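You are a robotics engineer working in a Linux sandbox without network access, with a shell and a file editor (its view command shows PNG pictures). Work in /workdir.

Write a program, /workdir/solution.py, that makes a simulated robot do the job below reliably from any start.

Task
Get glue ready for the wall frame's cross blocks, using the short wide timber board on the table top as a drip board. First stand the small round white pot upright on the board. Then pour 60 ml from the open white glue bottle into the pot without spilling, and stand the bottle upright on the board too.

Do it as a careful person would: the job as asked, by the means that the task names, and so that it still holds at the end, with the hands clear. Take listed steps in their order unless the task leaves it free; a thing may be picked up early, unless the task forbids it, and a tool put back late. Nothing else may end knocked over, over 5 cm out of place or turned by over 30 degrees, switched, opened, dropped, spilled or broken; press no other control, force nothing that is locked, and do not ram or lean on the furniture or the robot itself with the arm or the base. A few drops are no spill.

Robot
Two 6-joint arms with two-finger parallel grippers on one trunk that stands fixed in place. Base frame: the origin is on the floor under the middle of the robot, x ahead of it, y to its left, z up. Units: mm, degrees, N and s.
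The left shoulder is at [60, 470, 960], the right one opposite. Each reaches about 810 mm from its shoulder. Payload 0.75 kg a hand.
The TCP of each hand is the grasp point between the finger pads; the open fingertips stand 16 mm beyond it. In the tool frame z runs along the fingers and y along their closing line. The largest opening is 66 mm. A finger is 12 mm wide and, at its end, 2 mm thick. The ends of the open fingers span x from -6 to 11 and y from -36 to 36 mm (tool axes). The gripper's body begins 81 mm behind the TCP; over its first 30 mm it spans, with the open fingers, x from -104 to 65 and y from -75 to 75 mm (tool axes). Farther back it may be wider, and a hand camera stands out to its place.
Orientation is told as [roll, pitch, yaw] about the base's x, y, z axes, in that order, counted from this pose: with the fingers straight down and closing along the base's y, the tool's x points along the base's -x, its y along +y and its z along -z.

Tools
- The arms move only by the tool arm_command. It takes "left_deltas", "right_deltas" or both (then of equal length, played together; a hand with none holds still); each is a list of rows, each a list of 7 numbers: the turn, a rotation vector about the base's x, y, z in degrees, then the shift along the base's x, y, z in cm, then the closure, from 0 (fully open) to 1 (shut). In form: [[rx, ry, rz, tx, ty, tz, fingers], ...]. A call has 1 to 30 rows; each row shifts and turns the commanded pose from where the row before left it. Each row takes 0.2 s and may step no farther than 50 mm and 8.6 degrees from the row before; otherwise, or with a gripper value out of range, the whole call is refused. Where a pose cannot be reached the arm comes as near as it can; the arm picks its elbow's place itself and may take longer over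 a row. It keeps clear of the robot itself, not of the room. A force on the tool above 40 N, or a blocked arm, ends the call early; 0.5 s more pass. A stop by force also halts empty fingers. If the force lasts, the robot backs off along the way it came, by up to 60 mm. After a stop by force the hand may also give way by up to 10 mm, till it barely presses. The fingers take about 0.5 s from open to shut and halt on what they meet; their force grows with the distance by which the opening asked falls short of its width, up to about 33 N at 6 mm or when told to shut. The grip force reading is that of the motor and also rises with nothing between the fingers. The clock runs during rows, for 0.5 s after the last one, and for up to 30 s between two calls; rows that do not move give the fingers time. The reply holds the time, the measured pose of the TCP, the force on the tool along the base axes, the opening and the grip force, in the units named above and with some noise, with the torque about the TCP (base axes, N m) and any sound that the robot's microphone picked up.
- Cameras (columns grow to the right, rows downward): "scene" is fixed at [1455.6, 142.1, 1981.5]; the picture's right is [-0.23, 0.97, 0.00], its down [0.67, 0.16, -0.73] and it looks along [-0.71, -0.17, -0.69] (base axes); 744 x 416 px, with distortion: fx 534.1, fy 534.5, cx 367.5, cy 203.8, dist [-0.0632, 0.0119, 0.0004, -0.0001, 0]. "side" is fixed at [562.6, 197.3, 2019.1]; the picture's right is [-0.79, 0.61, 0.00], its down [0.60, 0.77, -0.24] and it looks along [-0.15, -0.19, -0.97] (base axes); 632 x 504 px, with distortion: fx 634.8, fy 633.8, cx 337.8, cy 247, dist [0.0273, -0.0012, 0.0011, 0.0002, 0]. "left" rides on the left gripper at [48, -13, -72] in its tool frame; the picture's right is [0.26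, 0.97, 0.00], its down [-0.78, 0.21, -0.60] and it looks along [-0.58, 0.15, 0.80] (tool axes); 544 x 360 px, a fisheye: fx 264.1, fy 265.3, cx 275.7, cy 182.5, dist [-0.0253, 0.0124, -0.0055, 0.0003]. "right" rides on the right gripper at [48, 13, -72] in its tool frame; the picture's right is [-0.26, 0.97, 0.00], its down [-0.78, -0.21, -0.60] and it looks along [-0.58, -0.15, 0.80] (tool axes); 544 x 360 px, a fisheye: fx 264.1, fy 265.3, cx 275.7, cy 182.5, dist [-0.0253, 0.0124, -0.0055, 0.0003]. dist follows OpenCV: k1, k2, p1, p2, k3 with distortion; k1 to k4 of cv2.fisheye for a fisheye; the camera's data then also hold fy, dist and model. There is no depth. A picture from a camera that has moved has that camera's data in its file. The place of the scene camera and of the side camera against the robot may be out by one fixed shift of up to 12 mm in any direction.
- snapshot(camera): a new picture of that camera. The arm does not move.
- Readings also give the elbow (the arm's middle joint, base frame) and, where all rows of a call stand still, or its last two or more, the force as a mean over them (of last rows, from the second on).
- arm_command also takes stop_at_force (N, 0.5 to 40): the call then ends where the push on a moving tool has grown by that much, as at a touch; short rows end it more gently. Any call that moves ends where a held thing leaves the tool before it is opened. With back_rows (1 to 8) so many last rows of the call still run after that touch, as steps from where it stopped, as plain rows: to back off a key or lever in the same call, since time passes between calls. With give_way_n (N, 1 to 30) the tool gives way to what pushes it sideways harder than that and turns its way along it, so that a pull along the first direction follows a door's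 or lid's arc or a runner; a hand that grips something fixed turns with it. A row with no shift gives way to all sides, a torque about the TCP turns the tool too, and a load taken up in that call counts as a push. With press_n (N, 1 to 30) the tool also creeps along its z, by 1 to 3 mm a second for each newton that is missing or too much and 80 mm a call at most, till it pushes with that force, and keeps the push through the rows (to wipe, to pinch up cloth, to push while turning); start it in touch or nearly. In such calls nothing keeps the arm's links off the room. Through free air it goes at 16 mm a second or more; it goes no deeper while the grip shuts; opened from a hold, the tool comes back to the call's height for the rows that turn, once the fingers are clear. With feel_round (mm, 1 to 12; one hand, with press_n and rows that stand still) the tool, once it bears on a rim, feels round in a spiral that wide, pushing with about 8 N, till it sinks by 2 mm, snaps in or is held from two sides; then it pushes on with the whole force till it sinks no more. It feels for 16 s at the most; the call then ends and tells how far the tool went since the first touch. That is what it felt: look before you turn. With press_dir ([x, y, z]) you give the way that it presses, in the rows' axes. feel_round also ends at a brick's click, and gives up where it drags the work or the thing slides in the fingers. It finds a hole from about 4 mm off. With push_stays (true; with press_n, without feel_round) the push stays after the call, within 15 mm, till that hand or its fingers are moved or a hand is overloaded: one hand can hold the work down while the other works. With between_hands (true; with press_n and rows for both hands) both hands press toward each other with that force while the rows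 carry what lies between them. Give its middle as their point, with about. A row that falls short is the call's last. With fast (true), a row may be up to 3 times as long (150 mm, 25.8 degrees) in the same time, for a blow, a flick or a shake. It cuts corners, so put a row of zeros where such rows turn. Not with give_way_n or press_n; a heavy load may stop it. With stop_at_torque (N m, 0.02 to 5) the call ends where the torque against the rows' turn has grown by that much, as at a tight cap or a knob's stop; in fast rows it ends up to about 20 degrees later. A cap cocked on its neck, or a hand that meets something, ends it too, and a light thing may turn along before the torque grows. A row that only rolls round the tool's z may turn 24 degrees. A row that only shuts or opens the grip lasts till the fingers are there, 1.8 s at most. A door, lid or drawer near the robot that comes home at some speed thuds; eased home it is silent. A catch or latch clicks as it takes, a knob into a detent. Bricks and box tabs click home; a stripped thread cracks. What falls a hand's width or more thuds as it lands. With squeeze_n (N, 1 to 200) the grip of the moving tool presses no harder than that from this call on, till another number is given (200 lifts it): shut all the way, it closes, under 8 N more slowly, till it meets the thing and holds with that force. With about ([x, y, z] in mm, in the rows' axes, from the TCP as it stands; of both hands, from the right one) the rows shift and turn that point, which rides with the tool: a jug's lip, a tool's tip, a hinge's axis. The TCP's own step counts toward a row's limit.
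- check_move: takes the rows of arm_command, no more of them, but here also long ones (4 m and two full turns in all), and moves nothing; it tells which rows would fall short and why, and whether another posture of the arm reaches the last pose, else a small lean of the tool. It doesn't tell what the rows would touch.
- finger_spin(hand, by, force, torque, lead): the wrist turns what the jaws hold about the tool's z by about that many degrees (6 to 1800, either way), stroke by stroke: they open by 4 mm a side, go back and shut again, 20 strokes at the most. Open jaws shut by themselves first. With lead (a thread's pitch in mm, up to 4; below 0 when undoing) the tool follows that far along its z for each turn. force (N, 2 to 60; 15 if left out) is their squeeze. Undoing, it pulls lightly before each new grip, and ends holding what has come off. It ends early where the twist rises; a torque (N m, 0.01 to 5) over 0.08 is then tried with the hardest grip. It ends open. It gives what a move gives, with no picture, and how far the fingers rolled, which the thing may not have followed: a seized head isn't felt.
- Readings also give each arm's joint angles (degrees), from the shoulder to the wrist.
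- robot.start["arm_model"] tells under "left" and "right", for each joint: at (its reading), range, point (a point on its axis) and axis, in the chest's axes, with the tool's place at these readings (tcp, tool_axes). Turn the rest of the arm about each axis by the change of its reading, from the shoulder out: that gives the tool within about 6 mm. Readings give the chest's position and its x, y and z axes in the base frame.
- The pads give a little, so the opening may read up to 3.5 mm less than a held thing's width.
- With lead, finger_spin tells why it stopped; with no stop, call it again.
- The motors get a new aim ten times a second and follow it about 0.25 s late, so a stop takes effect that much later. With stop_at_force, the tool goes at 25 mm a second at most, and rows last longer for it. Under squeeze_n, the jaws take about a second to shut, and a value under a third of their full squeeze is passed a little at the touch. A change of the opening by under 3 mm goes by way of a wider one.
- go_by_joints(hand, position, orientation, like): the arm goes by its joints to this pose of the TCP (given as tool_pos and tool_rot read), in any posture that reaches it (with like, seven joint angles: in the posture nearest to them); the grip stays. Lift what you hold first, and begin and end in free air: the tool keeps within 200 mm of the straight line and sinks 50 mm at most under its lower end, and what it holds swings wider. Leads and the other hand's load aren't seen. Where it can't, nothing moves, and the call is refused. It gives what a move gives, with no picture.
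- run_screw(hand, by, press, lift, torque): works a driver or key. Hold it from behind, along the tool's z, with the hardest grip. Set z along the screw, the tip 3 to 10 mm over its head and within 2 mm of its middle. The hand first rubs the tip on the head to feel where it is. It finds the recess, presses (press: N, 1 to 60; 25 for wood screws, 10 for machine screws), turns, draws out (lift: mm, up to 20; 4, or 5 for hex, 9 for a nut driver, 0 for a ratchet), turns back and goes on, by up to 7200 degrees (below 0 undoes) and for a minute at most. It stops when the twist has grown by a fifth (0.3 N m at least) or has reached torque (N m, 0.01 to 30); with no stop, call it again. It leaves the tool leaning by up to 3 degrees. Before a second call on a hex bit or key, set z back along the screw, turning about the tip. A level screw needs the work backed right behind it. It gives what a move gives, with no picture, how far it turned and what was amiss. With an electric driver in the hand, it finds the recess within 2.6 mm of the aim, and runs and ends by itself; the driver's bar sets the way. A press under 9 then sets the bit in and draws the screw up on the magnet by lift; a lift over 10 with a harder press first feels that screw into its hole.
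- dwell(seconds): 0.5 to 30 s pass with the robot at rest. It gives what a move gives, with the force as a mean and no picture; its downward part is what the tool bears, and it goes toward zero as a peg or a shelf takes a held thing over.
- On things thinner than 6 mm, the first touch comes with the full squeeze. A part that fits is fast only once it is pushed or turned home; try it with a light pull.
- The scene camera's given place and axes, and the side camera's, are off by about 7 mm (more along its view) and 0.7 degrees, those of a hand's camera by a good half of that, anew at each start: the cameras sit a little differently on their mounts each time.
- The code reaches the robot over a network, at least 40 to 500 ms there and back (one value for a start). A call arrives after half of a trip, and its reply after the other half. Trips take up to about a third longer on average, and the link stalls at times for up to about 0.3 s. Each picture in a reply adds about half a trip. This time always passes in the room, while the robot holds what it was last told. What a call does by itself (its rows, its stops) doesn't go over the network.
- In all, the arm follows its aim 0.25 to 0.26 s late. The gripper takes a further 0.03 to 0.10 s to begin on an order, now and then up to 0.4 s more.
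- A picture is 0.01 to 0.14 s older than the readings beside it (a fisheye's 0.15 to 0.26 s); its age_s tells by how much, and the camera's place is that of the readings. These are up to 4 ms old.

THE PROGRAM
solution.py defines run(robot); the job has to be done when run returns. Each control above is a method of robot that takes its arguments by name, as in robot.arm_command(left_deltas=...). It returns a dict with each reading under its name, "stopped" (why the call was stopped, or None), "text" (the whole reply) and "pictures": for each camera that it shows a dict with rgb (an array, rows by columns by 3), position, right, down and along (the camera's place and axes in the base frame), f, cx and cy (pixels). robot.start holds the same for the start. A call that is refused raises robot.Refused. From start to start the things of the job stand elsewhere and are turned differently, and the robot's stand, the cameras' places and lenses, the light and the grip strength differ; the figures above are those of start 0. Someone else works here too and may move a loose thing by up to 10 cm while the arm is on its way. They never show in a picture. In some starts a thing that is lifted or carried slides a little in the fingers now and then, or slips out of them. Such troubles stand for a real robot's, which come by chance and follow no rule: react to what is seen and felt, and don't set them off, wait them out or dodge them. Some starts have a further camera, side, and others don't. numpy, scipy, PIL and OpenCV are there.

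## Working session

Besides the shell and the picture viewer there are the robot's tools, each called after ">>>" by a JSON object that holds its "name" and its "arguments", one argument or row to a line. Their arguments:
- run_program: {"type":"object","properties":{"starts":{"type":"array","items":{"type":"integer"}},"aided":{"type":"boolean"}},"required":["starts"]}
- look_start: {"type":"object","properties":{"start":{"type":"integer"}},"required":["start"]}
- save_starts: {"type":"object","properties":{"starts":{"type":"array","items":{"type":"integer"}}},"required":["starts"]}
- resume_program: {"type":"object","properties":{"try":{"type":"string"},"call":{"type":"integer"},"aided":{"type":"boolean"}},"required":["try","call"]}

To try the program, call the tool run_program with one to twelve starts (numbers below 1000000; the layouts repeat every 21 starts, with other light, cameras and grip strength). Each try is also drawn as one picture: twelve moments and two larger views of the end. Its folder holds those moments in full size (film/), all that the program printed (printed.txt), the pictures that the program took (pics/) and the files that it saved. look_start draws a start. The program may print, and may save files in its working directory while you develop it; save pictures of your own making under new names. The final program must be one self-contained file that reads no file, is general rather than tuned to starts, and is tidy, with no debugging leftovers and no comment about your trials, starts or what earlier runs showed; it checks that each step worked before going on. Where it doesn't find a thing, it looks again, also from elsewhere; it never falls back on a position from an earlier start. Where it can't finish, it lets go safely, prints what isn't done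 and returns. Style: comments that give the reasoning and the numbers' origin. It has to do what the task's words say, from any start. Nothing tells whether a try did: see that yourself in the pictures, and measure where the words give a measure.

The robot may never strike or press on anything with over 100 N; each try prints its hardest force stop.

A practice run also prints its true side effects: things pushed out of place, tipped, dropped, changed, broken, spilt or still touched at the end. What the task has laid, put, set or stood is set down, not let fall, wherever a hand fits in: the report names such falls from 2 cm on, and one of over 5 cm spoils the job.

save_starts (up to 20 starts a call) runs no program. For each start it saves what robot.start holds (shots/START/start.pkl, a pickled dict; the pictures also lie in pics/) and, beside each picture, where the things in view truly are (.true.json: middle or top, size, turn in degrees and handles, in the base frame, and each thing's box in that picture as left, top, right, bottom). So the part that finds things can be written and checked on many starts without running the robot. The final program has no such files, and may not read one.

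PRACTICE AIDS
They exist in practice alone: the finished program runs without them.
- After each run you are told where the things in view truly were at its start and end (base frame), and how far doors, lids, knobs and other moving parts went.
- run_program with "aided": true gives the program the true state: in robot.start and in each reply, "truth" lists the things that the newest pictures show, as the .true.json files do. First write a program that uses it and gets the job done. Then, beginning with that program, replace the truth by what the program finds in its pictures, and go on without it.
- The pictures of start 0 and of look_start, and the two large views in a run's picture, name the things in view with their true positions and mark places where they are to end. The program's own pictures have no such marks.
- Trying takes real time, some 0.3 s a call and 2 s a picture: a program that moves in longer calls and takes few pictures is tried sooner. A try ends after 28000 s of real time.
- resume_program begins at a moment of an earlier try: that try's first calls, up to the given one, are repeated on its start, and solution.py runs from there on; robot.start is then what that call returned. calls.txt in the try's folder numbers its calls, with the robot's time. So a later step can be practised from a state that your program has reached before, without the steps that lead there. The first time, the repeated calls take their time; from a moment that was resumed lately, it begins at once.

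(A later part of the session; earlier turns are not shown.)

```bash
cd /workdir/dev; cat src/c_arm.py; cat src/d_plan.py
```

```text
# ---------------------------------------------------------------- the arms

# From the robot's arm model. Joints here are: azimuth, lean of the upper arm, bend of the elbow (0 is straight),
# and the wrist's swivel, bend and roll.
UPPER_ARM, FOREARM, WRIST_TO_TCP, ELBOW_OFFSET = 305.7, 300.0, 200.0, 11.25
FULL_OPENING = 66.0
CRUISE_Z = BENCH_Z + 270        # the gripper's body hangs up to 100 mm under the TCP, and the bottle is 168 tall
# A joint that reverses stays put until its command has crossed a band of friction. These widths are a little under
# those measured, so that making up for them does not overshoot.
FRICTION_BAND = np.array([0.3, 2.1, 1.0, 0.7, 0.7, 0.7])
FINGERS_DOWN = np.diag([-1.0, 1.0, -1.0])       # the pose from which the readings count the tool's turn

# foot, axes: the thing's pose in the tool's frame. error: where the other hand's camera sees the TCP, less its reading.
Held = namedtuple("Held", "thing foot axes error")


class Arm:
    """One arm and its gripper, moved along straight lines with the joints' friction made up for."""

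    def __init__(self, robot, side):
        self.robot, self.side = robot, side
        self.inward = 1 if side == "right" else -1      # the way to turn toward the robot's middle
        self.shoulder = np.array(robot.start["chest position"]) + [60.0, -470.0 * self.inward, 0.0]
        self.read(robot.start)
        self.command = self.joints.copy()
        self.in_band = np.zeros(6)      # where each command lies in its friction band, from -1 to 1
        self.closure = 0.0
        self.held = None

    # Kinematics. All of these take stacks of poses as well.

    def pose_at(self, q):
        upper, fore = np.radians(q[..., 1]), np.radians(q[..., 1] + q[..., 2])
        out = UPPER_ARM * np.sin(upper) + FOREARM * np.sin(fore)
        up = UPPER_ARM * np.cos(upper) + FOREARM * np.cos(fore)
        R = about_z(q[..., 0]) @ about_y(q[..., 1] + q[..., 2]) @ about_z(q[..., 3]) @ about_y(q[..., 4]) @ about_z(q[..., 5])
        return self.shoulder + heading(q[..., 0]) * out[..., None] + UP * up[..., None] + WRIST_TO_TCP * R[..., 2], R

    def wrist(self, p, R):
        return p - WRIST_TO_TCP * R[..., 2] - self.shoulder

    def arm_joints(self, p, R):
        w = self.wrist(p, R)
        bend = np.arccos(np.clip((norm(w)**2 - UPPER_ARM**2 - FOREARM**2) / (2 * UPPER_ARM * FOREARM), -1.0, 1.0))
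        sag = np.arctan2(FOREARM * np.sin(bend), UPPER_ARM + FOREARM * np.cos(bend))
        return np.stack([bearing(w), lean(unit(w)) - np.degrees(sag), np.degrees(bend)], -1)

    def solve(self, p, R, swivel):
        """The joints for a pose. Of the wrist's two postures, the one whose swivel is nearer to the given one."""
        q = self.arm_joints(p, R)
        M = np.swapaxes(about_z(q[..., 0]) @ about_y(q[..., 1] + q[..., 2]), -1, -2) @ R
        way = np.where(np.abs(wrap(bearing(M[..., 2]) - swivel)) <= 90, 1.0, -1.0)[..., None]
        wrist = [bearing(way * M[..., 2]), way[..., 0] * lean(M[..., 2]), bearing(way * M[..., 2, :] * [-1, 1, 0])]
        return np.concatenate([q, np.stack(wrist, -1)], -1)

    def radial(self, p):
        return bearing(p - self.shoulder)

    def strain(self, p, R, swivel):
        """Cost of a pose for the arm; about 1 is still harmless."""
        q, stretch = self.solve(p, R, swivel), norm(self.wrist(p, R))
        swivel, bend, roll = np.moveaxis(np.abs(q[..., 3:]), -1, 0)
        # Near the full 606 mm the joints' friction reads as a great force on the tool and stops the arm.
        # With the wrist stretched, a small turn of the tool can ask half a turn of its joints.
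        return (over(stretch, 555, 20) + over(stretch, 590, 2) + over(stretch, 260, -30) + over(q[..., 1], 72, 4)
                + over(swivel, 150, 10) + over(bend, 90, 8) + over(bend, 15, -3) + over(roll, 160, 5))

    # Readings and commands.

    def read(self, reply):
        self.p = np.array(reply[self.side + "_tool_pos"])
        self.R = Rotation.from_euler("xyz", reply[self.side + "_tool_rot"], degrees=True).as_matrix() @ FINGERS_DOWN
        self.width = reply[self.side + "_gripper_width"]
        # The pose tells the arm's joints more finely than their readings do, but not those of a stretched wrist.
        wrist = np.array(reply[self.side + "_joint angles"][4:]) * [self.inward, 1, self.inward]
        self.joints = np.append(self.arm_joints(self.p, self.R), wrist)

    def settle(self, reply, command):
        """Take in the reply to a command. Tells whether the arm got to its end."""
        lag = self.command - self.joints
        before = self.joints  # DEV
        self.read(reply)
        done = not reply["stopped"] and "out of reach" not in reply["text"]
        if done:
            self.in_band = np.clip(self.in_band + 2 * (command - self.joints - lag) / FRICTION_BAND, -1, 1)
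            self.command = command
        else:       # the rest of the command is dropped
            note("STOP", self.side, reply["stopped"], self.p, reply[self.side + "_contact_force"], self.joints)  # DEV
            self.command, self.in_band = self.joints.copy(), np.zeros(6)
        trace("play", self.side, before, self.joints, self.command, self.in_band, reply, bool(self.held))  # DEV
        if self.held and self.width < self.held.thing.grip_widths[0]:
            name, self.held = self.held.thing.name, None
            raise Trouble(f"the {name} slipped out of the fingers")
        return done

    def play(self, commands):
        """Run through joint commands as rows of arm_command."""
        commands = np.vstack([self.command, commands])
        p, R = self.pose_at(commands)
        # A row may step 50 mm and 8.6 degrees.
        size = np.maximum(norm(np.diff(p, axis=0)) / 45, norm(turn_of(R[1:] @ np.swapaxes(R[:-1], 1, 2))) / 8)
        steps = [np.linspace(a, b, max(math.ceil(n), 1) + 1)[1:] for a, b, n in zip(commands, commands[1:], size)]
        commands = np.vstack([self.command, *steps])
        for first in range(0, len(commands) - 1, 30):
            part = commands[first:first + 31]
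            p, R = self.pose_at(part)
            rows = np.column_stack([turn_of(R[1:] @ np.swapaxes(R[:-1], 1, 2)), np.diff(p, axis=0) / 10,
                                    np.full(len(part) - 1, self.closure)])
            if not self.settle(self.robot.arm_command(**{self.side + "_deltas": rows.tolist()}), part[-1]):
                return False
        return True

    def hop(self, command):
        """Go to a joint command by the joints. Unlike rows this passes a stretched wrist, and it sets the command anew."""
        p, R = self.pose_at(command)
        like = np.insert(command + [0, -ELBOW_OFFSET, ELBOW_OFFSET, 0, 0, 0], 2, 0.0)
        like[::2] *= self.inward
        rpy = Rotation.from_matrix(R @ FINGERS_DOWN).as_euler("xyz", degrees=True)
        try:
            reply = self.robot.go_by_joints(hand=self.side, position=p.tolist(), orientation=rpy.tolist(), like=like.tolist())
        except self.robot.Refused as refusal:
            raise Trouble(f"the {self.side} arm cannot go there: {refusal}") from refusal
        return self.settle(reply, command)

    def follow(self, path):
        """Lead the joints along a path. Each one that reverses gets its command led across its friction band."""
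        commands, in_band, last = [], self.in_band, self.joints
        for q in path:
            # The command crosses by four times the wanted move, so that a tiny move cannot throw a joint far.
            in_band, last = np.clip(in_band + 8 * (q - last) / FRICTION_BAND, -1, 1), q
            commands.append(self.command + q - self.joints + (in_band - self.in_band) * FRICTION_BAND / 2)
        bends = np.array([self.command[4]] + [command[4] for command in commands])
        stretched = (np.minimum(np.abs(bends[1:]), np.abs(bends[:-1])) < 6) | (bends[1:] * bends[:-1] < 0)
        for by_joints, group in itertools.groupby(zip(stretched, commands), key=lambda pair: pair[0]):
            part = [command for _, command in group]
            if not (self.hop(part[-1]) if by_joints else self.play(part)):
                return False
        return True

    def path_to(self, p, R, swivel, speed):
        """Joints that take the TCP along a straight line, easing in and out, while the wrist's joints turn evenly."""
        goal = self.solve(p, R, swivel)
        if np.any(np.abs(goal[3:] - [0, 10.5, 0]) > [174, 114.5, 174]) or norm(self.wrist(p, R)) > 601:      # the joints' ranges
            raise Trouble(f"the {self.side} arm cannot reach the place")
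        # A row takes 0.2 s. At 100 mm/s the joints turn by up to 6 degrees a row.
        rows = max(norm(p - self.p) / 0.2, np.abs(goal - self.joints).max() / 0.06) / speed
        t = np.linspace(0, 1, math.ceil(rows) + 2)[1:, None]
        share = (t + t * t * (3 - 2 * t)) / 2
        path = self.joints + share * (goal - self.joints)
        for _ in range(10):
            path[:, :3] += 0.6 * (self.arm_joints(self.p + share * (p - self.p), self.pose_at(path)[1]) - path[:, :3])
        return path

    def move(self, p, R, swivel=None, speed=90.0, within=8.0):
        """Go to a pose at about speed (mm/s), and correct until the reading is within so many mm of it."""
        stops = 0
        for _ in range(5):
            if not self.follow(self.path_to(p, R, self.joints[3] if swivel is None else swivel, speed)):
                stops, speed = stops + 1, speed * 0.6       # the joints' friction alone can cause a stop now and then
                if stops == 3:
                    raise Trouble(f"something stops the {self.side} arm")
            elif norm(p - self.p) < within and norm(turn_of(R @ self.R.T)) < max(within / 2, 2):
                return
            elif np.abs(self.command - self.joints).max() > 6:      # twice what friction and load explain
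                self.play([self.joints])
                raise Trouble(f"the {self.side} hand has run into something")
        note("miss", self.side, p - self.p, turn_of(R @ self.R.T))  # DEV
        if norm(p - self.p) > within + 10:
            raise Trouble(f"the {self.side} arm does not get to its place")

    def shift(self, by, **options):
        self.move(self.p + by, self.R, **options)

    def raised(self, p, R, z):
        """The point at height z over p, drawn in toward the shoulder as far as an easy reach asks."""
        p = p + UP * max(z - p[2], 0)
        while norm(self.wrist(p, R)) > 560 and norm(self.wrist(p, R) * FLAT) > 50:
            p = p - 5 * unit(self.wrist(p, R) * FLAT)
        return p

    def travel(self, p, R, swivel, within=8.0):
        """Take the empty hand to a pose by way of the cruising height, where it does all its turning."""
        if norm(p - self.p) > 70 or norm(turn_of(R @ self.R.T)) > 30:
            if self.p[2] < CRUISE_Z - 30:
                self.move(self.raised(self.p, self.R, CRUISE_Z), self.R, speed=140, within=30)
            if p[2] < CRUISE_Z - 10:
                self.move(self.raised(p, R, CRUISE_Z), R, swivel, speed=140, within=30)
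        self.move(p, R, swivel, speed=120, within=within)

    def park(self):
        """Fingers down, in front of the own shoulder and short of the bench."""
        self.travel(self.shoulder + [240.0, 0.0, 210.0], tool_axes(0.0, 90.0), 0.0, within=30)

    def roll(self, angle, per_row):
        """Turn the last joint alone, so that the others stay where friction holds them."""
        steps = np.linspace(0, angle, math.ceil(abs(angle) / per_row) + 1)[1:]
        return self.follow(self.joints + np.outer(steps, np.eye(6)[5]))

    def tipping(self):
        """How far the tool is rolled to its right about its fingers, from closing level with the camera underneath."""
        return np.degrees(np.arctan2(self.R[2, 1], -self.R[2, 0]))

    def open_to(self, width):
        """Set the fingers and give them time to get there."""
        self.closure, self.held = 1 - width / FULL_OPENING, None
        self.play([self.command] * 2)

    def view(self):
        return View(self.robot.snapshot(camera=self.side)["pictures"][self.side], self.p)

    # Holding a thing.

    def grip(self, thing, foot, axes):
        """Shut on a thing that has this pose in the tool's frame."""
        self.open_to(0)
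        note("width", self.width)  # DEV
        if not thing.grip_widths[0] < self.width < thing.grip_widths[1]:
            raise Trouble(f"the fingers did not close on the {thing.name}")
        self.held = Held(thing, foot, axes, np.zeros(3))

    def carried(self):
        """The pose of the held thing."""
        return self.p + self.held.error + self.R @ self.held.foot, self.R @ self.held.axes

    def carry(self, foot, R, swivel=None, **options):
        """Bring the held thing's foot to a point, with the tool at R."""
        self.move(foot - self.held.error - R @ self.held.foot, R, swivel, **options)

    def touch_down(self, gap):
        """Lower the held thing, which hangs about gap over its support, until the hand stops sinking."""
        line, R, lowest = self.p.copy(), self.R, self.p[2] - gap - 25
        self.move(line - UP * max(gap - 14, 4), R, speed=50)
        stalls, free_lag = 0, self.command - self.joints
        while stalls < 2:
            z = self.p[2]
            if z < lowest:
                raise Trouble(f"there is nothing under the {self.held.thing.name} to stand it on")
            line[2] = z - 5
            if not self.follow([self.solve(line, R, self.joints[3])]):
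                break
            stalls = stalls + 1 if z - self.p[2] < 1.5 else 0
            if z - self.p[2] > 3.5:
                free_lag = self.command - self.joints
            trace("sink", self.p[2] - lowest - 25, self.command - self.joints)  # DEV
        note("touch at", self.p[2] - lowest - 25, self.command - self.joints - free_lag)  # DEV
        # Take back the push that has built up, or the hand would drop as it lets go.
        self.play([self.joints + free_lag])


# ---------------------------------------------------------------- planning

# The gripper's body as given, and the wrist behind it, as points in the tool's frame.
HAND = np.vstack([np.stack(grid(np.linspace(-104, 65, 7), np.linspace(-75, 75, 7), (-81, -111)), -1),
                  oval(45.0, -160.0, 8), oval(45.0, -200.0, 8)])
RIM_GRIP_Z = POT_HEIGHT - 9         # the pads are wholly under the rim, the fingertips well over the floor
BODY_GRIP_Z = 96.0                  # high on the bottle's straight part: the hand's body then clears bench and board
# Wrist postures. The bottle's arm keeps its wrist hinged sideways, which leaves the last joint room to pour.
HINGED_DOWN, HINGED_SIDEWAYS = 0.0, 70.0


def crowding(p, R, places):
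    """Cost of the hand's body coming within 20 mm of the bench or of the boxes round the things at places."""
    points = p[..., None, :] + HAND @ np.swapaxes(R, -1, -2)
    gap = points[..., 2] - BENCH_Z
    for thing, foot, axes in places:
        gap = np.minimum(gap, np.max(np.abs((points - foot) @ axes) - thing.solid.max(0), -1))
    return over(gap.min(-1), 20, -6)


def board_margin(board, points):
    """How far inside the board's edges the points lie."""
    foot, axes = board
    return np.min(BOARD_SIZE[:2] / 2 - np.abs((points - foot) @ axes)[..., :2], -1)


def board_spots(board, radius, pitch):
    """Places on the board for a foot of that radius, and what it costs to be near an edge there."""
    foot, axes = board
    spots = foot + np.stack(grid(np.arange(-105, 106, pitch), np.arange(-30, 31, pitch), [BOARD_SIZE[2]]), -1) @ axes.T
    spare = board_margin(board, spots) - radius
    keep = spare >= 7       # things are set down to within about that much
    return spots[keep], over(spare[keep], 33, -10) + over(spare[keep], 14, -4)


def choose_pot_spot(board, pot_arm, bottle_arm, places):
    """A place that both arms reach and that leaves room for the bottle. The limits are their easy level reaches."""
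    spots, cost = board_spots(board, POT_FOOT, 7.5)
    others, other_cost = board_spots(board, BOTTLE_HALF.mean(), 7.5)
    cost += over(norm((spots - pot_arm.shoulder) * FLAT), 680, 22) + over(norm((spots - bottle_arm.shoulder) * FLAT), 700, 22)
    other_cost += over(norm((others - bottle_arm.shoulder) * FLAT), 715, 22)
    cost += sum(over(norm((spots - foot) * FLAT), 100, -6) for _, foot, _ in places)
    cost += np.min(other_cost + over(norm(spots[:, None] - others), 125, -18), 1)
    return spots[np.argmin(cost + norm(spots - board[0]) / 1000)]


def rim_grip(foot, azimuth, down, side):
    """The pose that pinches the pot's wall on its left (side 1) or right (-1), one finger inside and one outside."""
    radius = pot_inside(RIM_GRIP_Z) + POT_WALL / 2
    # A flat finger crosses the rim well behind its tip; moving it forward centres what lies inside.
    forward = np.asarray(np.maximum(55.0 - down, 0) / 5)[..., None]
    p = foot + UP * RIM_GRIP_Z + heading(azimuth + 90 * side) * radius + heading(azimuth) * forward
    return p, tool_axes(azimuth, down)


def plan_rim_grip(arm, foot, down, side, places):
    """Cost and azimuth of the best pinch on a pot at foot."""
    turns = np.arange(-40.0, 41, 5)
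    pose = rim_grip(foot, arm.radial(foot) + turns, down, side)
    cost = arm.strain(*pose, HINGED_DOWN) + crowding(*pose, places) + (turns / 40)**2
    return cost.min(), arm.radial(foot) + turns[cost.argmin()]


def plan_pot_grip(arm, foot, spot, places):
    """The pitch and side that suit both picking the pot up and standing it on spot. Steep is best, flat reaches far."""
    def cost(grip):
        return sum(plan_rim_grip(arm, at, *grip, places)[0] for at in (foot, spot)) + over(grip[0], 55, -20)

    return min(itertools.product(range(25, 61, 5), (-1, 1)), key=cost)


def pour_pose(rim, mouth, axis, azimuth, down, roll):
    """The tool's pose at a roll, for a bottle whose mouth and axis are given in the tool's frame.

    Drips fall straight down and a full stream lands 20 mm ahead, so the mouth stays 10 mm short of the middle
    of the rim. It comes down as the bottle tips, at the rate that a pure roll gives, to 36 mm over the rim.
    """
    R = tool_axes(azimuth, down, roll)
    along = R @ axis
    tilt = lean(along)
    foot_clear = MOUTH_Z * along[..., 2] + BOTTLE_HALF[1] * norm(along * FLAT) + 22 - POT_HEIGHT
    height = np.maximum(36 + 1.15 * np.maximum(93 - tilt, 0), foot_clear)
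    return rim - 10 * unit(along * FLAT) + UP * height[..., None] - R @ mouth, R


def plan_pour(arm, pot_foot, grip_down, places):
    """Cost, azimuth and pitch of the tool for pouring. The tool points left of the pot and tips to its right."""
    axis = tool_axes(0.0, grip_down)[2]
    turns, down = grid(np.arange(15, 51, 5), np.arange(5, 31, 5))
    azimuth, cost = arm.radial(pot_foot) + turns, ((down - grip_down) / 15)**2 + ((turns - 28) / 20)**2
    for roll in (70.0, 100.0):
        pose = pour_pose(pot_foot + UP * POT_HEIGHT, axis * (MOUTH_Z - BODY_GRIP_Z), axis, azimuth, down, roll)
        cost += (arm.strain(*pose, HINGED_SIDEWAYS) + crowding(*pose, places)) / 2
    return cost.min(), azimuth[cost.argmin()], down[cost.argmin()]


def plan_bottle_spot(arm, board, pot_foot, grip_down, places):
    """Cost, place and the tool's azimuth for standing the bottle on the board."""
    spots, spot_cost = board_spots(board, BOTTLE_HALF.mean(), 7.5)
    spot_cost += over(norm((spots - pot_foot) * FLAT), 125, -18) + over(norm((spots - pot_foot) * FLAT), 92, -3)
    best = []
    for turned in range(-30, 31, 6):
        azimuth = arm.radial(spots) + turned
        pose = spots + UP * BODY_GRIP_Z, tool_axes(azimuth, grip_down)
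        cost = spot_cost + arm.strain(*pose, HINGED_SIDEWAYS) + crowding(*pose, places) + ((turned - 20) / 40)**2
        best.append((cost.min(), cost.argmin(), azimuth[cost.argmin()]))
    cost, index, azimuth = min(best)
    return cost, spots[index], azimuth


def plan_bottle_grip(arm, bottle, board, pot_foot, places):
    """Azimuth and pitch for gripping the bottle across its narrow way, with a view to pouring and standing it."""
    foot, axes = bottle
    end, skew = grid((0, 180), np.arange(-35, 36, 5))
    azimuth, best = bearing(axes[:, 0]) + end + skew, []
    for down in (5.0, 10.0, 15.0, 20.0, 25.0):
        p, R = foot + UP * BODY_GRIP_Z, tool_axes(azimuth, down)
        # Skewed by 35 degrees the bottle is 52 mm wide, which still leaves 7 mm beside each finger.
        cost = (skew / 18)**2 + over(down, 20, -12) + over(down, 20, 8)
        for back in (0, 55, 110):
            pose = p - heading(azimuth) * back, R
            cost += (arm.strain(*pose, HINGED_SIDEWAYS) + crowding(*pose, places)) / 2
        later = plan_pour(arm, pot_foot, down, places)[0] + plan_bottle_spot(arm, board, pot_foot, down, places)[0]
        best.append((cost.min() + later, azimuth[cost.argmin()], down))
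    note("plan bottle", np.array(min(best)))  # DEV
    return min(best)[1:]


def plan_overlook(arm, target, out, up, off):
    """A pose, rolled over so that the camera is on top, that looks down on target from out mm away and up mm higher.

    The tool points inward of the target: that gives the wrist room for the half turn and leaves room for the other hand.
    """
    turns, = grid(np.arange(10, 46, 5))
    azimuth = arm.radial(target) + arm.inward * turns
    # The picture spans from the tool's own direction to 76 degrees off it, and the fingertips show at 28. At off 32
    # the target shows between them; a wide thing needs the clear field over them.
    R = tool_axes(azimuth, np.degrees(np.arctan2(up, out)) - off, 180.0)
    p = target - heading(azimuth) * out + UP * up - R @ [48.0, 0.0, -72.0]
    best = np.argmin(arm.strain(p, R, 60.0 * arm.inward) + ((turns - 25) / 15)**2)
    return p[best], R[best], 60.0 * arm.inward
```

```bash
cd /workdir/dev; cat src/e_job.py; cat build.py; cat ed.py
```

```text
# ---------------------------------------------------------------- the job

# Search merit and fit quality: true finds score about 0.3 to 0.5 in both, look-alikes 0.2 at most.
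GOOD_MERIT, GOOD_FIT = 0.14, 0.22
BOARD_Z = BENCH_Z + BOARD_SIZE[2]
HOVER = 28.0            # things are carried this far over the board: the hands are read up to 15 mm off in height
ML_PER_DEGREE = 13.0    # near level, the glue's surface in the bottle is 150 by 64 mm and swings about the lip
ENOUGH_ML = DOSE_ML - 2


def raised_off_bench(foot):
    return foot[2] > (BENCH_Z + BOARD_Z) / 2


class Job:
    def __init__(self, robot):
        self.robot = robot
        self.right, self.left = Arm(robot, "right"), Arm(robot, "left")
        self.cameras = [camera for camera in ("scene", "side") if camera in robot.start["pictures"]]
        self.at = {}            # the poses of the standing things, by name
        self.refuted = []       # (name, place) where a close look found nothing
        self.origin = {}        # for each arm, the pose to which it lifted its thing, and by how much
        self.pot_grip = None    # the tool's pitch and the side of the rim
        self.bottle_pitch = None
        self.volume = 0.0
        self.undone = ["the pot is not on the board", "the glue is not poured", "the bottle is not on the board"]

    def places(self, *things):
        return [(thing, *self.at[thing.name]) for thing in things if thing.name in self.at]

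    # Looking.

    def sightings(self, view, thing, centre, span):
        """Good finds of a thing on the bench or on the board, best first, leaving out the other things' places."""
        found = search(view, thing, centre * FLAT + UP * BENCH_Z, span)
        if thing is not BOARD:
            board = self.at["board"]
            found = [entry for entry in found if board_margin(board, entry[1].foot) < 0]
            if norm((board[0] - centre) * FLAT) < max(span) + 135:
                on_board = search(view, thing, board[0] + UP * BOARD_SIZE[2], (144, 144), count=2)
                found += [entry for entry in on_board if board_margin(board, entry[1].foot) > -10]
            for other, foot, _ in self.places(POT, BOTTLE):
                found = [entry for entry in found if other is thing or norm((entry[1].foot - foot) * FLAT) > 55]
        return sorted((entry for entry in found if entry[0] > GOOD_MERIT), key=lambda entry: -entry[0])

    def locate(self, views, thing):
        """Find a thing anywhere in reach: in the fixed cameras' views, or else with the free hands' cameras."""
        found = [entry for view in views for entry in self.sightings(view, thing, np.array([580.0, 0, 0]), (288, 624))]
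        for name, place in self.refuted:
            found = [entry for entry in found if name != thing.name or norm((entry[1].foot - place) * FLAT) > 40]
        for arm, y in ((self.right, -150), (self.left, 150), (self.right, -400), (self.left, 400)):
            if not found and not arm.held:
                centre = np.array([580.0, y, BENCH_Z])
                arm.travel(*plan_overlook(arm, centre, 200, 360, 22), within=30)
                found = self.sightings(arm.view(), thing, centre, (240, 240))
                arm.park()
        if not found:
            raise Trouble(f"the {thing.name} is nowhere to be seen")
        best = max(found, key=lambda entry: entry[0])[1]
        self.at[thing.name] = np.mean([f.foot for _, f in found if norm(f.foot - best.foot) < 35], 0), best.axes
        note("located", thing.name, self.at[thing.name][0] - true(thing)[0], [round(float(m), 2) for m, _ in found])  # DEV

    def survey(self):
        """Find everything that is not in a hand, afresh."""
        views = [View(self.robot.snapshot(camera=camera)["pictures"][camera]) for camera in self.cameras]
        self.at = {}
        for thing, in_hand in ((BOARD, None), (POT, self.right.held), (BOTTLE, self.left.held)):
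            if not in_hand:
                self.locate(views, thing)

    def inspect(self, arm, thing):
        """Look down on a thing with a hand's camera, following it if it has been moved. Gives the levelled view."""
        for _ in range(3):
            foot = self.at[thing.name][0]
            # From high enough to clear the bottle.
            stance = (190, 290, 22) if thing is BOARD else (165, 250, 32)
            arm.travel(*plan_overlook(arm, foot + UP * thing.solid[:, 2].max() / 2, *stance), within=20)
            view = arm.view()
            found = self.sightings(view, thing, foot, (144, 144))
            if not found:
                self.refuted.append((thing.name, foot))
                break
            f = max(found, key=lambda entry: entry[0] * (1.5 if norm(entry[1].foot - foot) < 40 else 1))[1]
            judge("inspect %s" % [round(float(m), 2) for m, _ in found], thing, view, f)  # DEV
            self.at[thing.name] = f.foot, f.axes
            if norm(f.foot - foot) < 60:
                view.level(f.tilt)
                return view
        raise Trouble(f"the {thing.name} cannot be made out from close by")

    def update(self, view, thing, tilt_slack=4.0):
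        """Correct the pose of a standing thing from a hand's view, level the view by it, and give the tilt."""
        f = track(view, thing, *self.at[thing.name], (15, 15, 6, tilt_slack, tilt_slack, 6))
        judge("update", thing, view, f)  # DEV
        if f.quality < GOOD_FIT:
            raise Trouble(f"the {thing.name} is not where it was")
        self.at[thing.name] = f.foot, f.axes
        view.level(f.tilt)
        return f.tilt

    @staticmethod
    def update_held(view, arm):
        """Correct the pose of a held thing from the other hand's levelled view. Tells whether it was seen."""
        foot, axes = arm.carried()
        f = track(view, arm.held.thing, foot, axes, (12, 12, 10, 5, 5, 8), pivot=arm.p + arm.held.error)
        judge("held", arm.held.thing, view, f, arm.p + arm.held.error)  # DEV
        if f.quality < GOOD_FIT:
            return False
        in_tool = arm.R.T @ f.tilt
        arm.held = Held(arm.held.thing, in_tool @ arm.R @ arm.held.foot, in_tool @ f.axes,
                        arm.held.error + f.tilt @ (f.foot - foot))
        return True

    def stands_on_board(self, thing, view=None):
        """Whether a thing stands upright with its whole foot on the board, in a view that is levelled by the board."""
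        if thing.name not in self.at or not raised_off_bench(self.at[thing.name][0]):
            return False
        self.update(view or self.inspect(self.right, BOARD), thing, 0.5)
        foot, axes = self.at[thing.name]
        spare = board_margin(self.at["board"], foot + thing.solid[thing.solid[:, 2] == 0] @ axes.T).min()
        note("STANDS", thing.name, "spare", spare, "true margin", board_margin((true(BOARD)[0], about_z(true(BOARD)[1])), true(thing)[0]))  # DEV
        return spare > -3       # the fits are good to about that much

    # Taking up and setting down.

    def take_up(self, arm, thing, foot, axes):
        """Shut on a thing that has this pose in the tool's frame, and lift it to the carrying height."""
        arm.grip(thing, foot, axes)
        rise = HOVER + (0 if raised_off_bench(self.at.pop(thing.name)[0]) else BOARD_SIZE[2])
        self.origin[arm] = (arm.p + rise * UP, arm.R, arm.joints[3]), rise
        arm.shift(rise * UP, speed=60)

    def put_back(self, arm):
        """Stand the held thing where it came from."""
        pose, rise = self.origin[arm]
        arm.move(*pose, speed=60, within=5)
        arm.touch_down(rise)
        self.let_go(arm)

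    def let_go(self, arm):
        """Open, and leave the way that the fingers came: up from the pot's rim, back from the bottle."""
        back = -heading(bearing(arm.R[:, 2]))
        if arm is self.right:
            arm.open_to(36)     # wider, and the inner finger would meet the wall as the pot narrows
            arm.shift(45 * UP + 8 * back * (norm(arm.wrist(arm.p, arm.R)) > 540), speed=60, within=15)
        else:
            arm.open_to(FULL_OPENING)
            arm.shift(75 * back + 10 * UP, speed=60, within=15)
        arm.closure = 0.0

    def set_down(self, arm, watcher, plan):
        """Stand the held thing on the board at plan(), which gives the spot and the tool's azimuth.

        The other hand's camera sees thing and board together, so that neither arm's error matters.
        """
        thing, seen = arm.held.thing, False
        for _ in range(5):
            spot, azimuth = plan()
            foot, axes = arm.carried()
            note("set_down", spot + HOVER * UP - foot, "lean", lean(axes[:, 2]), true(thing)[2], "error", arm.held.error, "margin", board_margin(self.at["board"], spot))  # DEV
            if seen and norm((spot - foot) * FLAT) < 6 and lean(axes[:, 2]) < 5:
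                break
            # Turn the thing upright if it has come to lean in the fingers.
            R = turn(np.degrees(np.cross(axes[:, 2], UP))) @ arm.R
            R = about_z(azimuth - bearing(R[:, 2])) @ R
            arm.carry(spot + HOVER * UP, R, HINGED_DOWN if thing is POT else HINGED_SIDEWAYS, speed=80, within=4)
            view = watcher.view()
            self.update(view, BOARD)
            seen = self.update_held(view, arm)
        arm.touch_down(arm.carried()[0][2] - spot[2])
        foot, axes = arm.carried()
        self.at[thing.name] = foot * FLAT + spot * UP, about_z(bearing(axes[:, 0]))
        self.let_go(arm)
        view = watcher.view()
        self.update(view, BOARD)
        if not self.stands_on_board(thing, view):
            raise Trouble(f"the {thing.name} stands over the board's edge")

    # The pot.

    def pot_spot(self):
        return choose_pot_spot(self.at["board"], self.right, self.left, self.places(BOTTLE))

    def pick_pot(self):
        arm, around = self.right, self.places(BOARD, BOTTLE)
        self.inspect(arm, POT)
        self.pot_grip = down, side = plan_pot_grip(arm, self.at["pot"][0], self.pot_spot(), around)
        azimuth = plan_rim_grip(arm, self.at["pot"][0], down, side, around)[1]
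        note("plan pot", down, side, azimuth)  # DEV
        # From here the camera, which sits under the tool, sees the whole pot between the fingers.
        arm.travel(self.at["pot"][0] - 70 * heading(azimuth) + 85 * UP, tool_axes(azimuth, max(down, 45)), HINGED_DOWN)
        tilt = self.update(arm.view(), POT)
        p, R = rim_grip(self.at["pot"][0], azimuth, down, side)
        arm.closure = 1 - 44 / FULL_OPENING
        arm.move(p + 42 * UP, tilt @ R, HINGED_DOWN, within=5)
        self.confirm(arm, POT)
        arm.move(p, tilt @ R, speed=50, within=4)
        arm.view()  # DEV
        self.take_up(arm, POT, arm.R.T @ (self.at["pot"][0] - arm.p), arm.R.T)

    def confirm(self, arm, thing):
        """A last look before the fingers go round a thing. So close, only a part of it shows: enough to tell if it is gone."""
        view = arm.view()
        f = track(view, thing, *self.at[thing.name], (15, 15, 5, 4, 4, 6))
        judge("confirm", thing, view, f)  # DEV
        if f.quality < 0.7 * GOOD_FIT or norm((f.foot - self.at[thing.name][0]) * FLAT) > 14:
            raise Trouble(f"the {thing.name} is not where it was")

    def stand_pot(self):
        if self.left.held:      # its camera is needed
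            self.put_back(self.left)
        self.inspect(self.left, BOARD)
        if not self.right.held:
            self.pick_pot()

        def plan():
            return self.pot_spot(), plan_rim_grip(self.right, self.pot_spot(), *self.pot_grip, self.places(BOARD, BOTTLE))[1]

        self.set_down(self.right, self.left, plan)

    # The bottle.

    def pick_bottle(self):
        arm = self.left
        self.inspect(arm, BOTTLE)
        azimuth, down = plan_bottle_grip(arm, self.at["bottle"], self.at["board"], self.at["pot"][0], self.places(BOARD, POT))
        self.bottle_pitch, R = down, tool_axes(azimuth, down)
        arm.travel(self.at["bottle"][0] + BODY_GRIP_Z * UP - 110 * heading(azimuth), R, HINGED_SIDEWAYS)
        for back in (60, -2):       # at 60 mm the fingertips are still short of the bottle
            tilt = self.update(arm.view(), BOTTLE)
            arm.move(self.at["bottle"][0] + BODY_GRIP_Z * UP - back * heading(azimuth), tilt @ R, speed=50, within=4)
        arm.view()  # DEV
        # The fingers centre the bottle and turn its long axis their way.
        self.take_up(arm, BOTTLE, R.T @ (self.at["bottle"][0] - arm.p) * [1, 0, 1], R.T @ about_z(azimuth))

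    def stand_bottle(self):
        arm = self.left
        if not arm.held:
            self.pick_bottle()

        def plan():
            return plan_bottle_spot(arm, self.at["board"], self.at["pot"][0], self.bottle_pitch, self.places(BOARD, POT))[1:]

        self.right.travel(*plan_overlook(self.right, plan()[0] + 80 * UP, 230, 190, 32), within=20)
        view = self.right.view()
        self.update(view, BOARD)
        self.update(view, POT, 0.5)
        self.set_down(arm, self.right, plan)

    # The glue.

    def watch_pot(self):
        """The right hand's levelled view of the pot; measures the glue in it."""
        view = self.right.view()
        self.update(view, POT)
        self.volume = glue_volume(view, self.at["pot"][0])
        return view

    def pouring_pose(self, aim, roll):
        held = self.left.held
        axis = held.axes[:, 2]
        return pour_pose(self.at["pot"][0] + POT_HEIGHT * UP - held.error, held.foot + MOUTH_Z * axis, axis, *aim, roll)

    def mouth_offset(self):
        """How far the bottle's mouth is from its place, which is 10 mm short of the pot's middle."""
        foot, axes = self.left.carried()
        return (foot + MOUTH_Z * axes[:, 2] + 10 * unit(axes[:, 2] * FLAT) - self.at["pot"][0]) * FLAT

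    def tip_until_it_runs(self, aim):
        """Tip the bottle step by step, keeping its mouth over the pot, until the glue in the pot grows."""
        arm, before, roll, doubts = self.left, self.volume, 62.0, 0     # a full bottle would begin to run at about 68
        while True:
            arm.move(*self.pouring_pose(aim, roll), speed=50, within=5)
            seen = self.update_held(self.watch_pot(), arm)
            tilt = lean(arm.carried()[1][:, 2])
            note("roll", roll, "tilt", tilt, true(BOTTLE)[2], "mouth", self.mouth_offset(), "error", arm.held.error, "ml", self.volume)  # DEV
            if self.volume > before + (2 if before else 0):
                return
            if seen and norm(self.mouth_offset()) < 12:
                # Steps near level are kept to half a dose. Toward the bottle's last glue there is no such risk.
                roll, doubts = roll + (6.0 if tilt < 72 else 2.3), 0
            else:
                doubts += 1
            if doubts > 3:
                raise Trouble("the bottle's mouth cannot be seen over the pot")
            if roll > 125:
                raise Trouble("no glue comes out of the bottle")

    def dose(self):
        """Pour in pulses, beginning with the bottle just running.

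        Falling glue heaps up in the pot and hides 5 to 10 ml, so the bottle is tipped back for each measurement.
        A pulse lets out a good half of what stands over the lip; the rest is allowed for in the next one.
        """
        arm, last = self.left, self.measured
        depth = arm.tipping()
        for _ in range(16):
            arm.roll(depth - 9 - arm.tipping(), 5.0)
            self.robot.dwell(seconds=0.8)
            seen = self.update_held(self.watch_pot(), arm)
            missing, gained = DOSE_ML - self.volume, max(self.volume - last, 0)
            note("ML", self.volume, "depth", depth, "mouth", self.mouth_offset())  # DEV
            if self.volume > ENOUGH_ML:
                return
            if seen and norm(self.mouth_offset()) > 12:     # the bottle has slid in the fingers
                arm.shift(-self.mouth_offset(), speed=40, within=4)
            # Never more than 5 ml too much stands over the lip, so even runny glue cannot overshoot by more.
            depth += np.clip((min(1.6 * missing, missing + 5) - 0.8 * gained) / ML_PER_DEGREE, -1.5, 2.3)
            last = self.volume
            arm.roll(depth - arm.tipping(), 2.0)
            note("pulse", arm.tipping(), true(BOTTLE)[2])  # DEV
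            self.robot.dwell(seconds=1.5)
        raise Trouble("no more glue comes out of the bottle")

    def pour(self):
        arm = self.left
        if not arm.held:
            self.pick_bottle()
        self.right.travel(*plan_overlook(self.right, self.at["pot"][0] + 50 * UP, 135, 165, 32))
        self.watch_pot()
        self.measured = self.volume
        if self.volume > ENOUGH_ML:
            return
        aim = plan_pour(arm, self.at["pot"][0], self.bottle_pitch, self.places(BOARD, POT))[1:]
        # The foot dips by 15 mm on the way between upright and tipped.
        beside = self.at["pot"][0] + 120 * heading(aim[0] + 90) + (HOVER + 15) * UP, tool_axes(aim[0], self.bottle_pitch)
        arm.carry(*beside, HINGED_SIDEWAYS)
        try:
            self.tip_until_it_runs(aim)
            self.dose()
        finally:
            if arm.held:    # stop the glue first, and let the last drip fall into the pot
                arm.roll(min(62 - arm.tipping(), 0), 6.0)
                arm.carry(*beside, speed=60, within=12)

    # The whole.

    def do_what_is_left(self):
        self.survey()
        if not self.stands_on_board(POT):
            self.stand_pot()
        self.undone = ["the glue is not poured", "the bottle is not on the board"]
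        if self.volume <= ENOUGH_ML:
            self.pour()
        self.undone = ["the bottle is not on the board"]
        if not self.stands_on_board(BOTTLE):
            self.stand_bottle()
        self.undone = ["the hands are not clear"]
        self.clear_hands()
        self.undone = []

    def clear_hands(self):
        """Take the hands out of the way: a loaded one back over where its load came from, an empty one home."""
        for arm in (self.left, self.right):
            if arm.held:
                arm.move(*self.origin[arm][0], speed=60, within=15)
            else:
                if arm.closure > 0.9 or arm.p[2] < BENCH_Z + 140:
                    self.let_go(arm)
                arm.closure = 0.0
                arm.park()


def run(robot):
    job = Job(robot)
    for attempt in range(7):
        try:
            if attempt:
                job.clear_hands()
            else:       # this makes the commanded poses known
                job.left.hop(job.left.joints)
                job.right.hop(job.right.joints)
            job.do_what_is_left()
            print(f"Done: pot and bottle stand on the board, with {job.volume:.0f} ml of glue in the pot.")
            return
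        except Trouble as trouble:
            print(f"Trouble: {trouble}.")
            note("TROUBLE", str(trouble))  # DEV
    for arm in (job.left, job.right):
        try:
            if arm.held:
                job.put_back(arm)
            arm.park()
        except Trouble as trouble:
            print(f"Trouble: {trouble}.")
    print("Not done:", "; ".join(job.undone) + ".")
import sys,glob,re
src=''.join(open(f).read() for f in sorted(glob.glob('/workdir/dev/src/*.py')))
open('/workdir/dev/main.py','w').write(src+'\n'+open('/workdir/dev/hook.py').read())
final=''.join(l for l in src.splitlines(True) if not l.rstrip().endswith('# DEV'))
mode=sys.argv[1] if len(sys.argv)>1 else ''
if mode=='dev': open('/workdir/solution.py','w').write(open('/workdir/dev/main.py').read())
if mode=='final': open('/workdir/solution.py','w').write(final)
def sub(f,a,b):
    f='/workdir/dev/src/'+f; s=open(f).read(); assert s.count(a)==1,(f,s.count(a),a); open(f,'w').write(s.replace(a,b))
```

```bash
cd /workdir/dev; cat hook.py; cat u.py; cat sh.py; cat t2.py; cat tr.py; ls ../runs; ls
```

```text
# ---- development only
import pickle as _pk, sys as _sys
np.set_printoptions(precision=1, suppress=True, linewidth=200)
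_LOG = dict(shots=[], trace=[], truth={}, time=0.0)
_OUT = _sys.stdout
def note(*a):
    print(f"[{_LOG['time']:.0f}]", *[round(float(x), 2) if isinstance(x, (float, np.floating)) else x for x in a], file=_OUT, flush=True)
    _LOG['trace'].append(('note', len(_LOG['shots']), a))
def trace(*a):
    _LOG['trace'].append(tuple({k: v for k, v in x.items() if k not in ('pictures', 'text', 'truth')} if isinstance(x, dict) else x for x in a))
def true(thing):
    t = _LOG['truth'].get({'pot': 'glue pot', 'bottle': 'glue bottle', 'board': 'dusty timber offcut'}[thing.name])
    if not t: return np.zeros(3), 0.0, 0.0
    return np.array([*t['centre'][:2], t['foot_top_z'][0]]), t['yaw'], t['tilt']
def judge(tag, thing, view, f, pivot=None):
    p, yaw, tilt = true(thing)
    _LOG['trace'].append(('fit', len(_LOG['shots']) - 1, tag, thing.name, view.pivot, view.eye, view.axes, tuple(f), pivot))
    note(tag, thing.name, '#%d' % (len(_LOG['shots']) - 1), 'q', f.quality, 'err', f.foot - p, 'yaw', '' if thing is POT else wrap(bearing(f.axes[:, 0]) - yaw, 180.), 'tilt', turn_of(f.tilt)[:2])
class _Proxy:
    def __init__(s, robot):
        s.r = robot; s.start = robot.start; s.Refused = robot.Refused; s.take(robot.start); s.last = robot.start
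    def take(s, r):
        for t in r.get('truth', []): _LOG['truth'][t['name']] = t
        if 'time' in r: _LOG['time'] = r['time']; s.last = r
        for c, p in r.get('pictures', {}).items():
            q = dict(p); q['rgb'] = cv2.imencode('.png', p['rgb'])[1]
            _LOG['shots'].append(dict(cam=c, pic=q, truth=dict(_LOG['truth']), r={k: v for k, v in s.last.items() if k not in ('pictures', 'text', 'truth', 'arm_model')}))
        extra = [l for l in r.get('text', '').split('\n') if not l.startswith(('left_', 'right_', 'chest', 'time', 'stop')) and l and 'joints allow' not in l] if 'time' in r else []
        if extra: note('TEXT', extra)
        return r
    def __getattr__(s, name):
        return lambda **kw: s.take(getattr(s.r, name)(**kw))
if 'run' in globals():
    _run = run
    def run(robot):
        global _OUT
        _OUT = open('notes.txt', 'w')
        try: _run(_Proxy(robot))
        except Trouble as t: print('TROUBLE', t); note('TROUBLE', str(t))
        finally: _pk.dump(_LOG, open('log.pkl', 'wb'))
import sys; sys.path.insert(0,'/workdir/dev')
import main as M, cv2, numpy as np, pickle, json, glob, time
from mont import mont
np.set_printoptions(precision=1,suppress=True,linewidth=200)
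COL=[(255,0,0),(0,255,255),(0,255,0),(0,0,255),(255,0,255)]
NAME={'pot':'glue pot','bottle':'glue bottle','board':'dusty timber offcut'}
TH={'pot':M.POT,'bottle':M.BOTTLE,'board':M.BOARD}
def truth(i):
    th={}
    for f in glob.glob(f'/workdir/shots/{i}/pics/*.true.json'):
        for t in json.load(open(f))['things']: th[t['name']]=t
    return th
def start(i): return pickle.load(open(f'/workdir/shots/{i}/start.pkl','rb'))
def tp(t): return np.array([t['centre'][0],t['centre'][1],t['foot_top_z'][0]]),M.about_z(t['yaw'])
def overlay(view,items,size=400,txt='',pad=12,dots=True):
    uvs=[M.contour_pixels(view,sh,p,R) for sh,p,R in items]
    uv=np.vstack([u[1] for u in uvs]); lo=np.maximum(uv.min(0)-pad,0); hi=np.minimum(uv.max(0)+pad,view.size); c=(lo+hi)/2; k=size/max((hi-lo).max(),20)
    A=np.array([[k,0,size/2-k*c[0]],[0,k,size/2-k*c[1]]])
    im=cv2.warpAffine(view.lens['rgb'][:,:,::-1].copy(),A,(size,size),flags=cv2.INTER_CUBIC)
    for _,u,n,kinds in uvs if dots else []:
        for a,b,kd in zip(u,n,kinds):
            a=np.clip(A@[*a,1],-999,2999); cv2.circle(im,(int(a[0]*16),int(a[1]*16)),16,COL[kd],-1,cv2.LINE_AA,4)
    cv2.putText(im,txt,(3,14),0,0.5,(0,255,255),1,cv2.LINE_AA)
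    return im
def log(run):
    return pickle.load(open(f'/workdir/runs/{run}/log.pkl','rb'))
def shot(L,k):
    s=L['shots'][k]; pic=dict(s['pic']); pic['rgb']=cv2.imdecode(pic['rgb'],1)
    return M.View(pic,np.array(s['r'][s['cam']+'_tool_pos']) if s['cam'] in('left','right') else None)
def fits(L,k):
    return [(e[2],e[3],e[4],e[5],e[6],M.Fit(*e[7])) for e in L['trace'] if e[0]=='fit' and e[1]==k]
def drawn(L,k,size=400,full=False,dots=True):
    v=shot(L,k); im=v.lens['rgb'][:,:,::-1].copy(); UV=[]
    for e in L['trace']:
        if e[0]=='fit' and e[1]==k:
            v.pivot,v.eye,v.axes=e[4:7]; F=M.Fit(*e[7]); pv=e[8] if len(e)>8 and e[8] is not None else v.pivot
            _,uv,n,kinds=M.contour_pixels(v,TH[e[3]],pv+F.tilt@(F.foot-pv),F.tilt@F.axes); UV.append((uv,kinds))
    if full or not UV: A=np.array([[size/im.shape[0],0,0],[0,size/im.shape[0],0.]]); W=int(size*im.shape[1]/im.shape[0])
    else:
        uv=np.clip(UV[-1][0],0,v.size); lo=uv.min(0)-25; hi=uv.max(0)+25; c=(lo+hi)/2; s=size/(hi-lo).max(); A=np.array([[s,0,size/2-s*c[0]],[0,s,size/2-s*c[1]]]); W=size
    im=cv2.warpAffine(im,A,(W,size),flags=cv2.INTER_CUBIC)
    for uv,kinds in UV if dots else []:
        for a,kd in zip(uv,kinds):
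            a=np.clip(A@[*a,1],-999,2999); cv2.circle(im,(int(a[0]*16),int(a[1]*16)),14,COL[kd],-1,cv2.LINE_AA,4)
    cv2.putText(im,str(k),(3,14),0,0.5,(0,255,255),1,cv2.LINE_AA)
    return im
from u import *
# sh.py cols size[f] run:k,k,k ...
cols=int(sys.argv[1]); full=sys.argv[2].endswith('f'); size=int(sys.argv[2].rstrip('f')); ims=[]
for a in sys.argv[3:]:
    run,ks=a.split(':'); L=log(run)
    ims+=[drawn(L,int(k),size,full) for k in ks.split(',')]
cv2.imwrite('/workdir/dev/v.png',mont(ims,cols))
from u import *
class Rb: pass
for i in range(21):
    rb=Rb(); rb.start=start(i); R_,L_=M.Arm(rb,'right'),M.Arm(rb,'left'); th=truth(i); b=tp(th[NAME['board']]); po=tp(th['glue pot'])[0]; bo=tp(th['glue bottle'])[0]
    spot=M.choose_pot_spot(b,R_,L_,[]); spots,_=M.board_spots(b,36.2,5); ok=M.board_margin(b,spots)>=50; near=spots[ok][M.norm((spots[ok]-R_.shoulder)*M.FLAT).argmin()]
    def mp(s,lim):
        for d in range(85,20,-1):
            for side in (-1,1):
                p,R=M.rim_grip(s+[0,0,20],R_.radial(s)+np.arange(-40.,41,5),d,side)
                if M.norm(R_.wrist(p,R)).min()<lim: return d
    rr=lambda s,a:int(M.norm((s-a.shoulder)*M.FLAT))
    print(i,'pot',po[:2],rr(po,R_),'board',b[0][:2],int(M.wrap(th[NAME['board']]['yaw'],180)),'bottle',bo[:2],'spot',spot[:2],rr(spot,R_),rr(spot,L_),'pitch',mp(spot,570),mp(spot,590),'nearest',rr(near,R_),rr(near,L_),mp(near,590))
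from u import *
L=pickle.load(open(sys.argv[1]+'/log.pkl','rb')); t0=float(sys.argv[2]); t1=float(sys.argv[3])
for e in L['trace']:
    if e[0]=='play' and t0<=e[6]['time']<=t1:
        s=e[1]; r=e[6]
        print(r['time'],s[0],'p',np.round(r[s+'_tool_pos']),'q',e[3],'lag',e[4]-e[3],'band',e[5],'F',np.round(r[s+'_contact_force']),r['stopped'] or '')
003_start0
004_start0
005_start3
006_start3
007_start17
007_start9
008_start3
009_start3
010_start3
011_start3
012_start3
013_start3
014_start3
015_start3
016_start3
017_start3
018_start0
018_start1
018_start2
__pycache__
build.py
cal.py
draw.py
ed.py
f1.py
hook.py
lay.py
lib.py
list.py
m0.png
m1.png
m2.png
m2.py
m3.png
main.py
mb.png
mont.py
ms.png
mv.py
mv2.py
p1.py
pp.sh
reach.py
s1.py
s1.txt
sh.py
showlog.py
src
t.py
t2.py
tr.py
u.py
v.png
v2.png
vision.py
z.py
```

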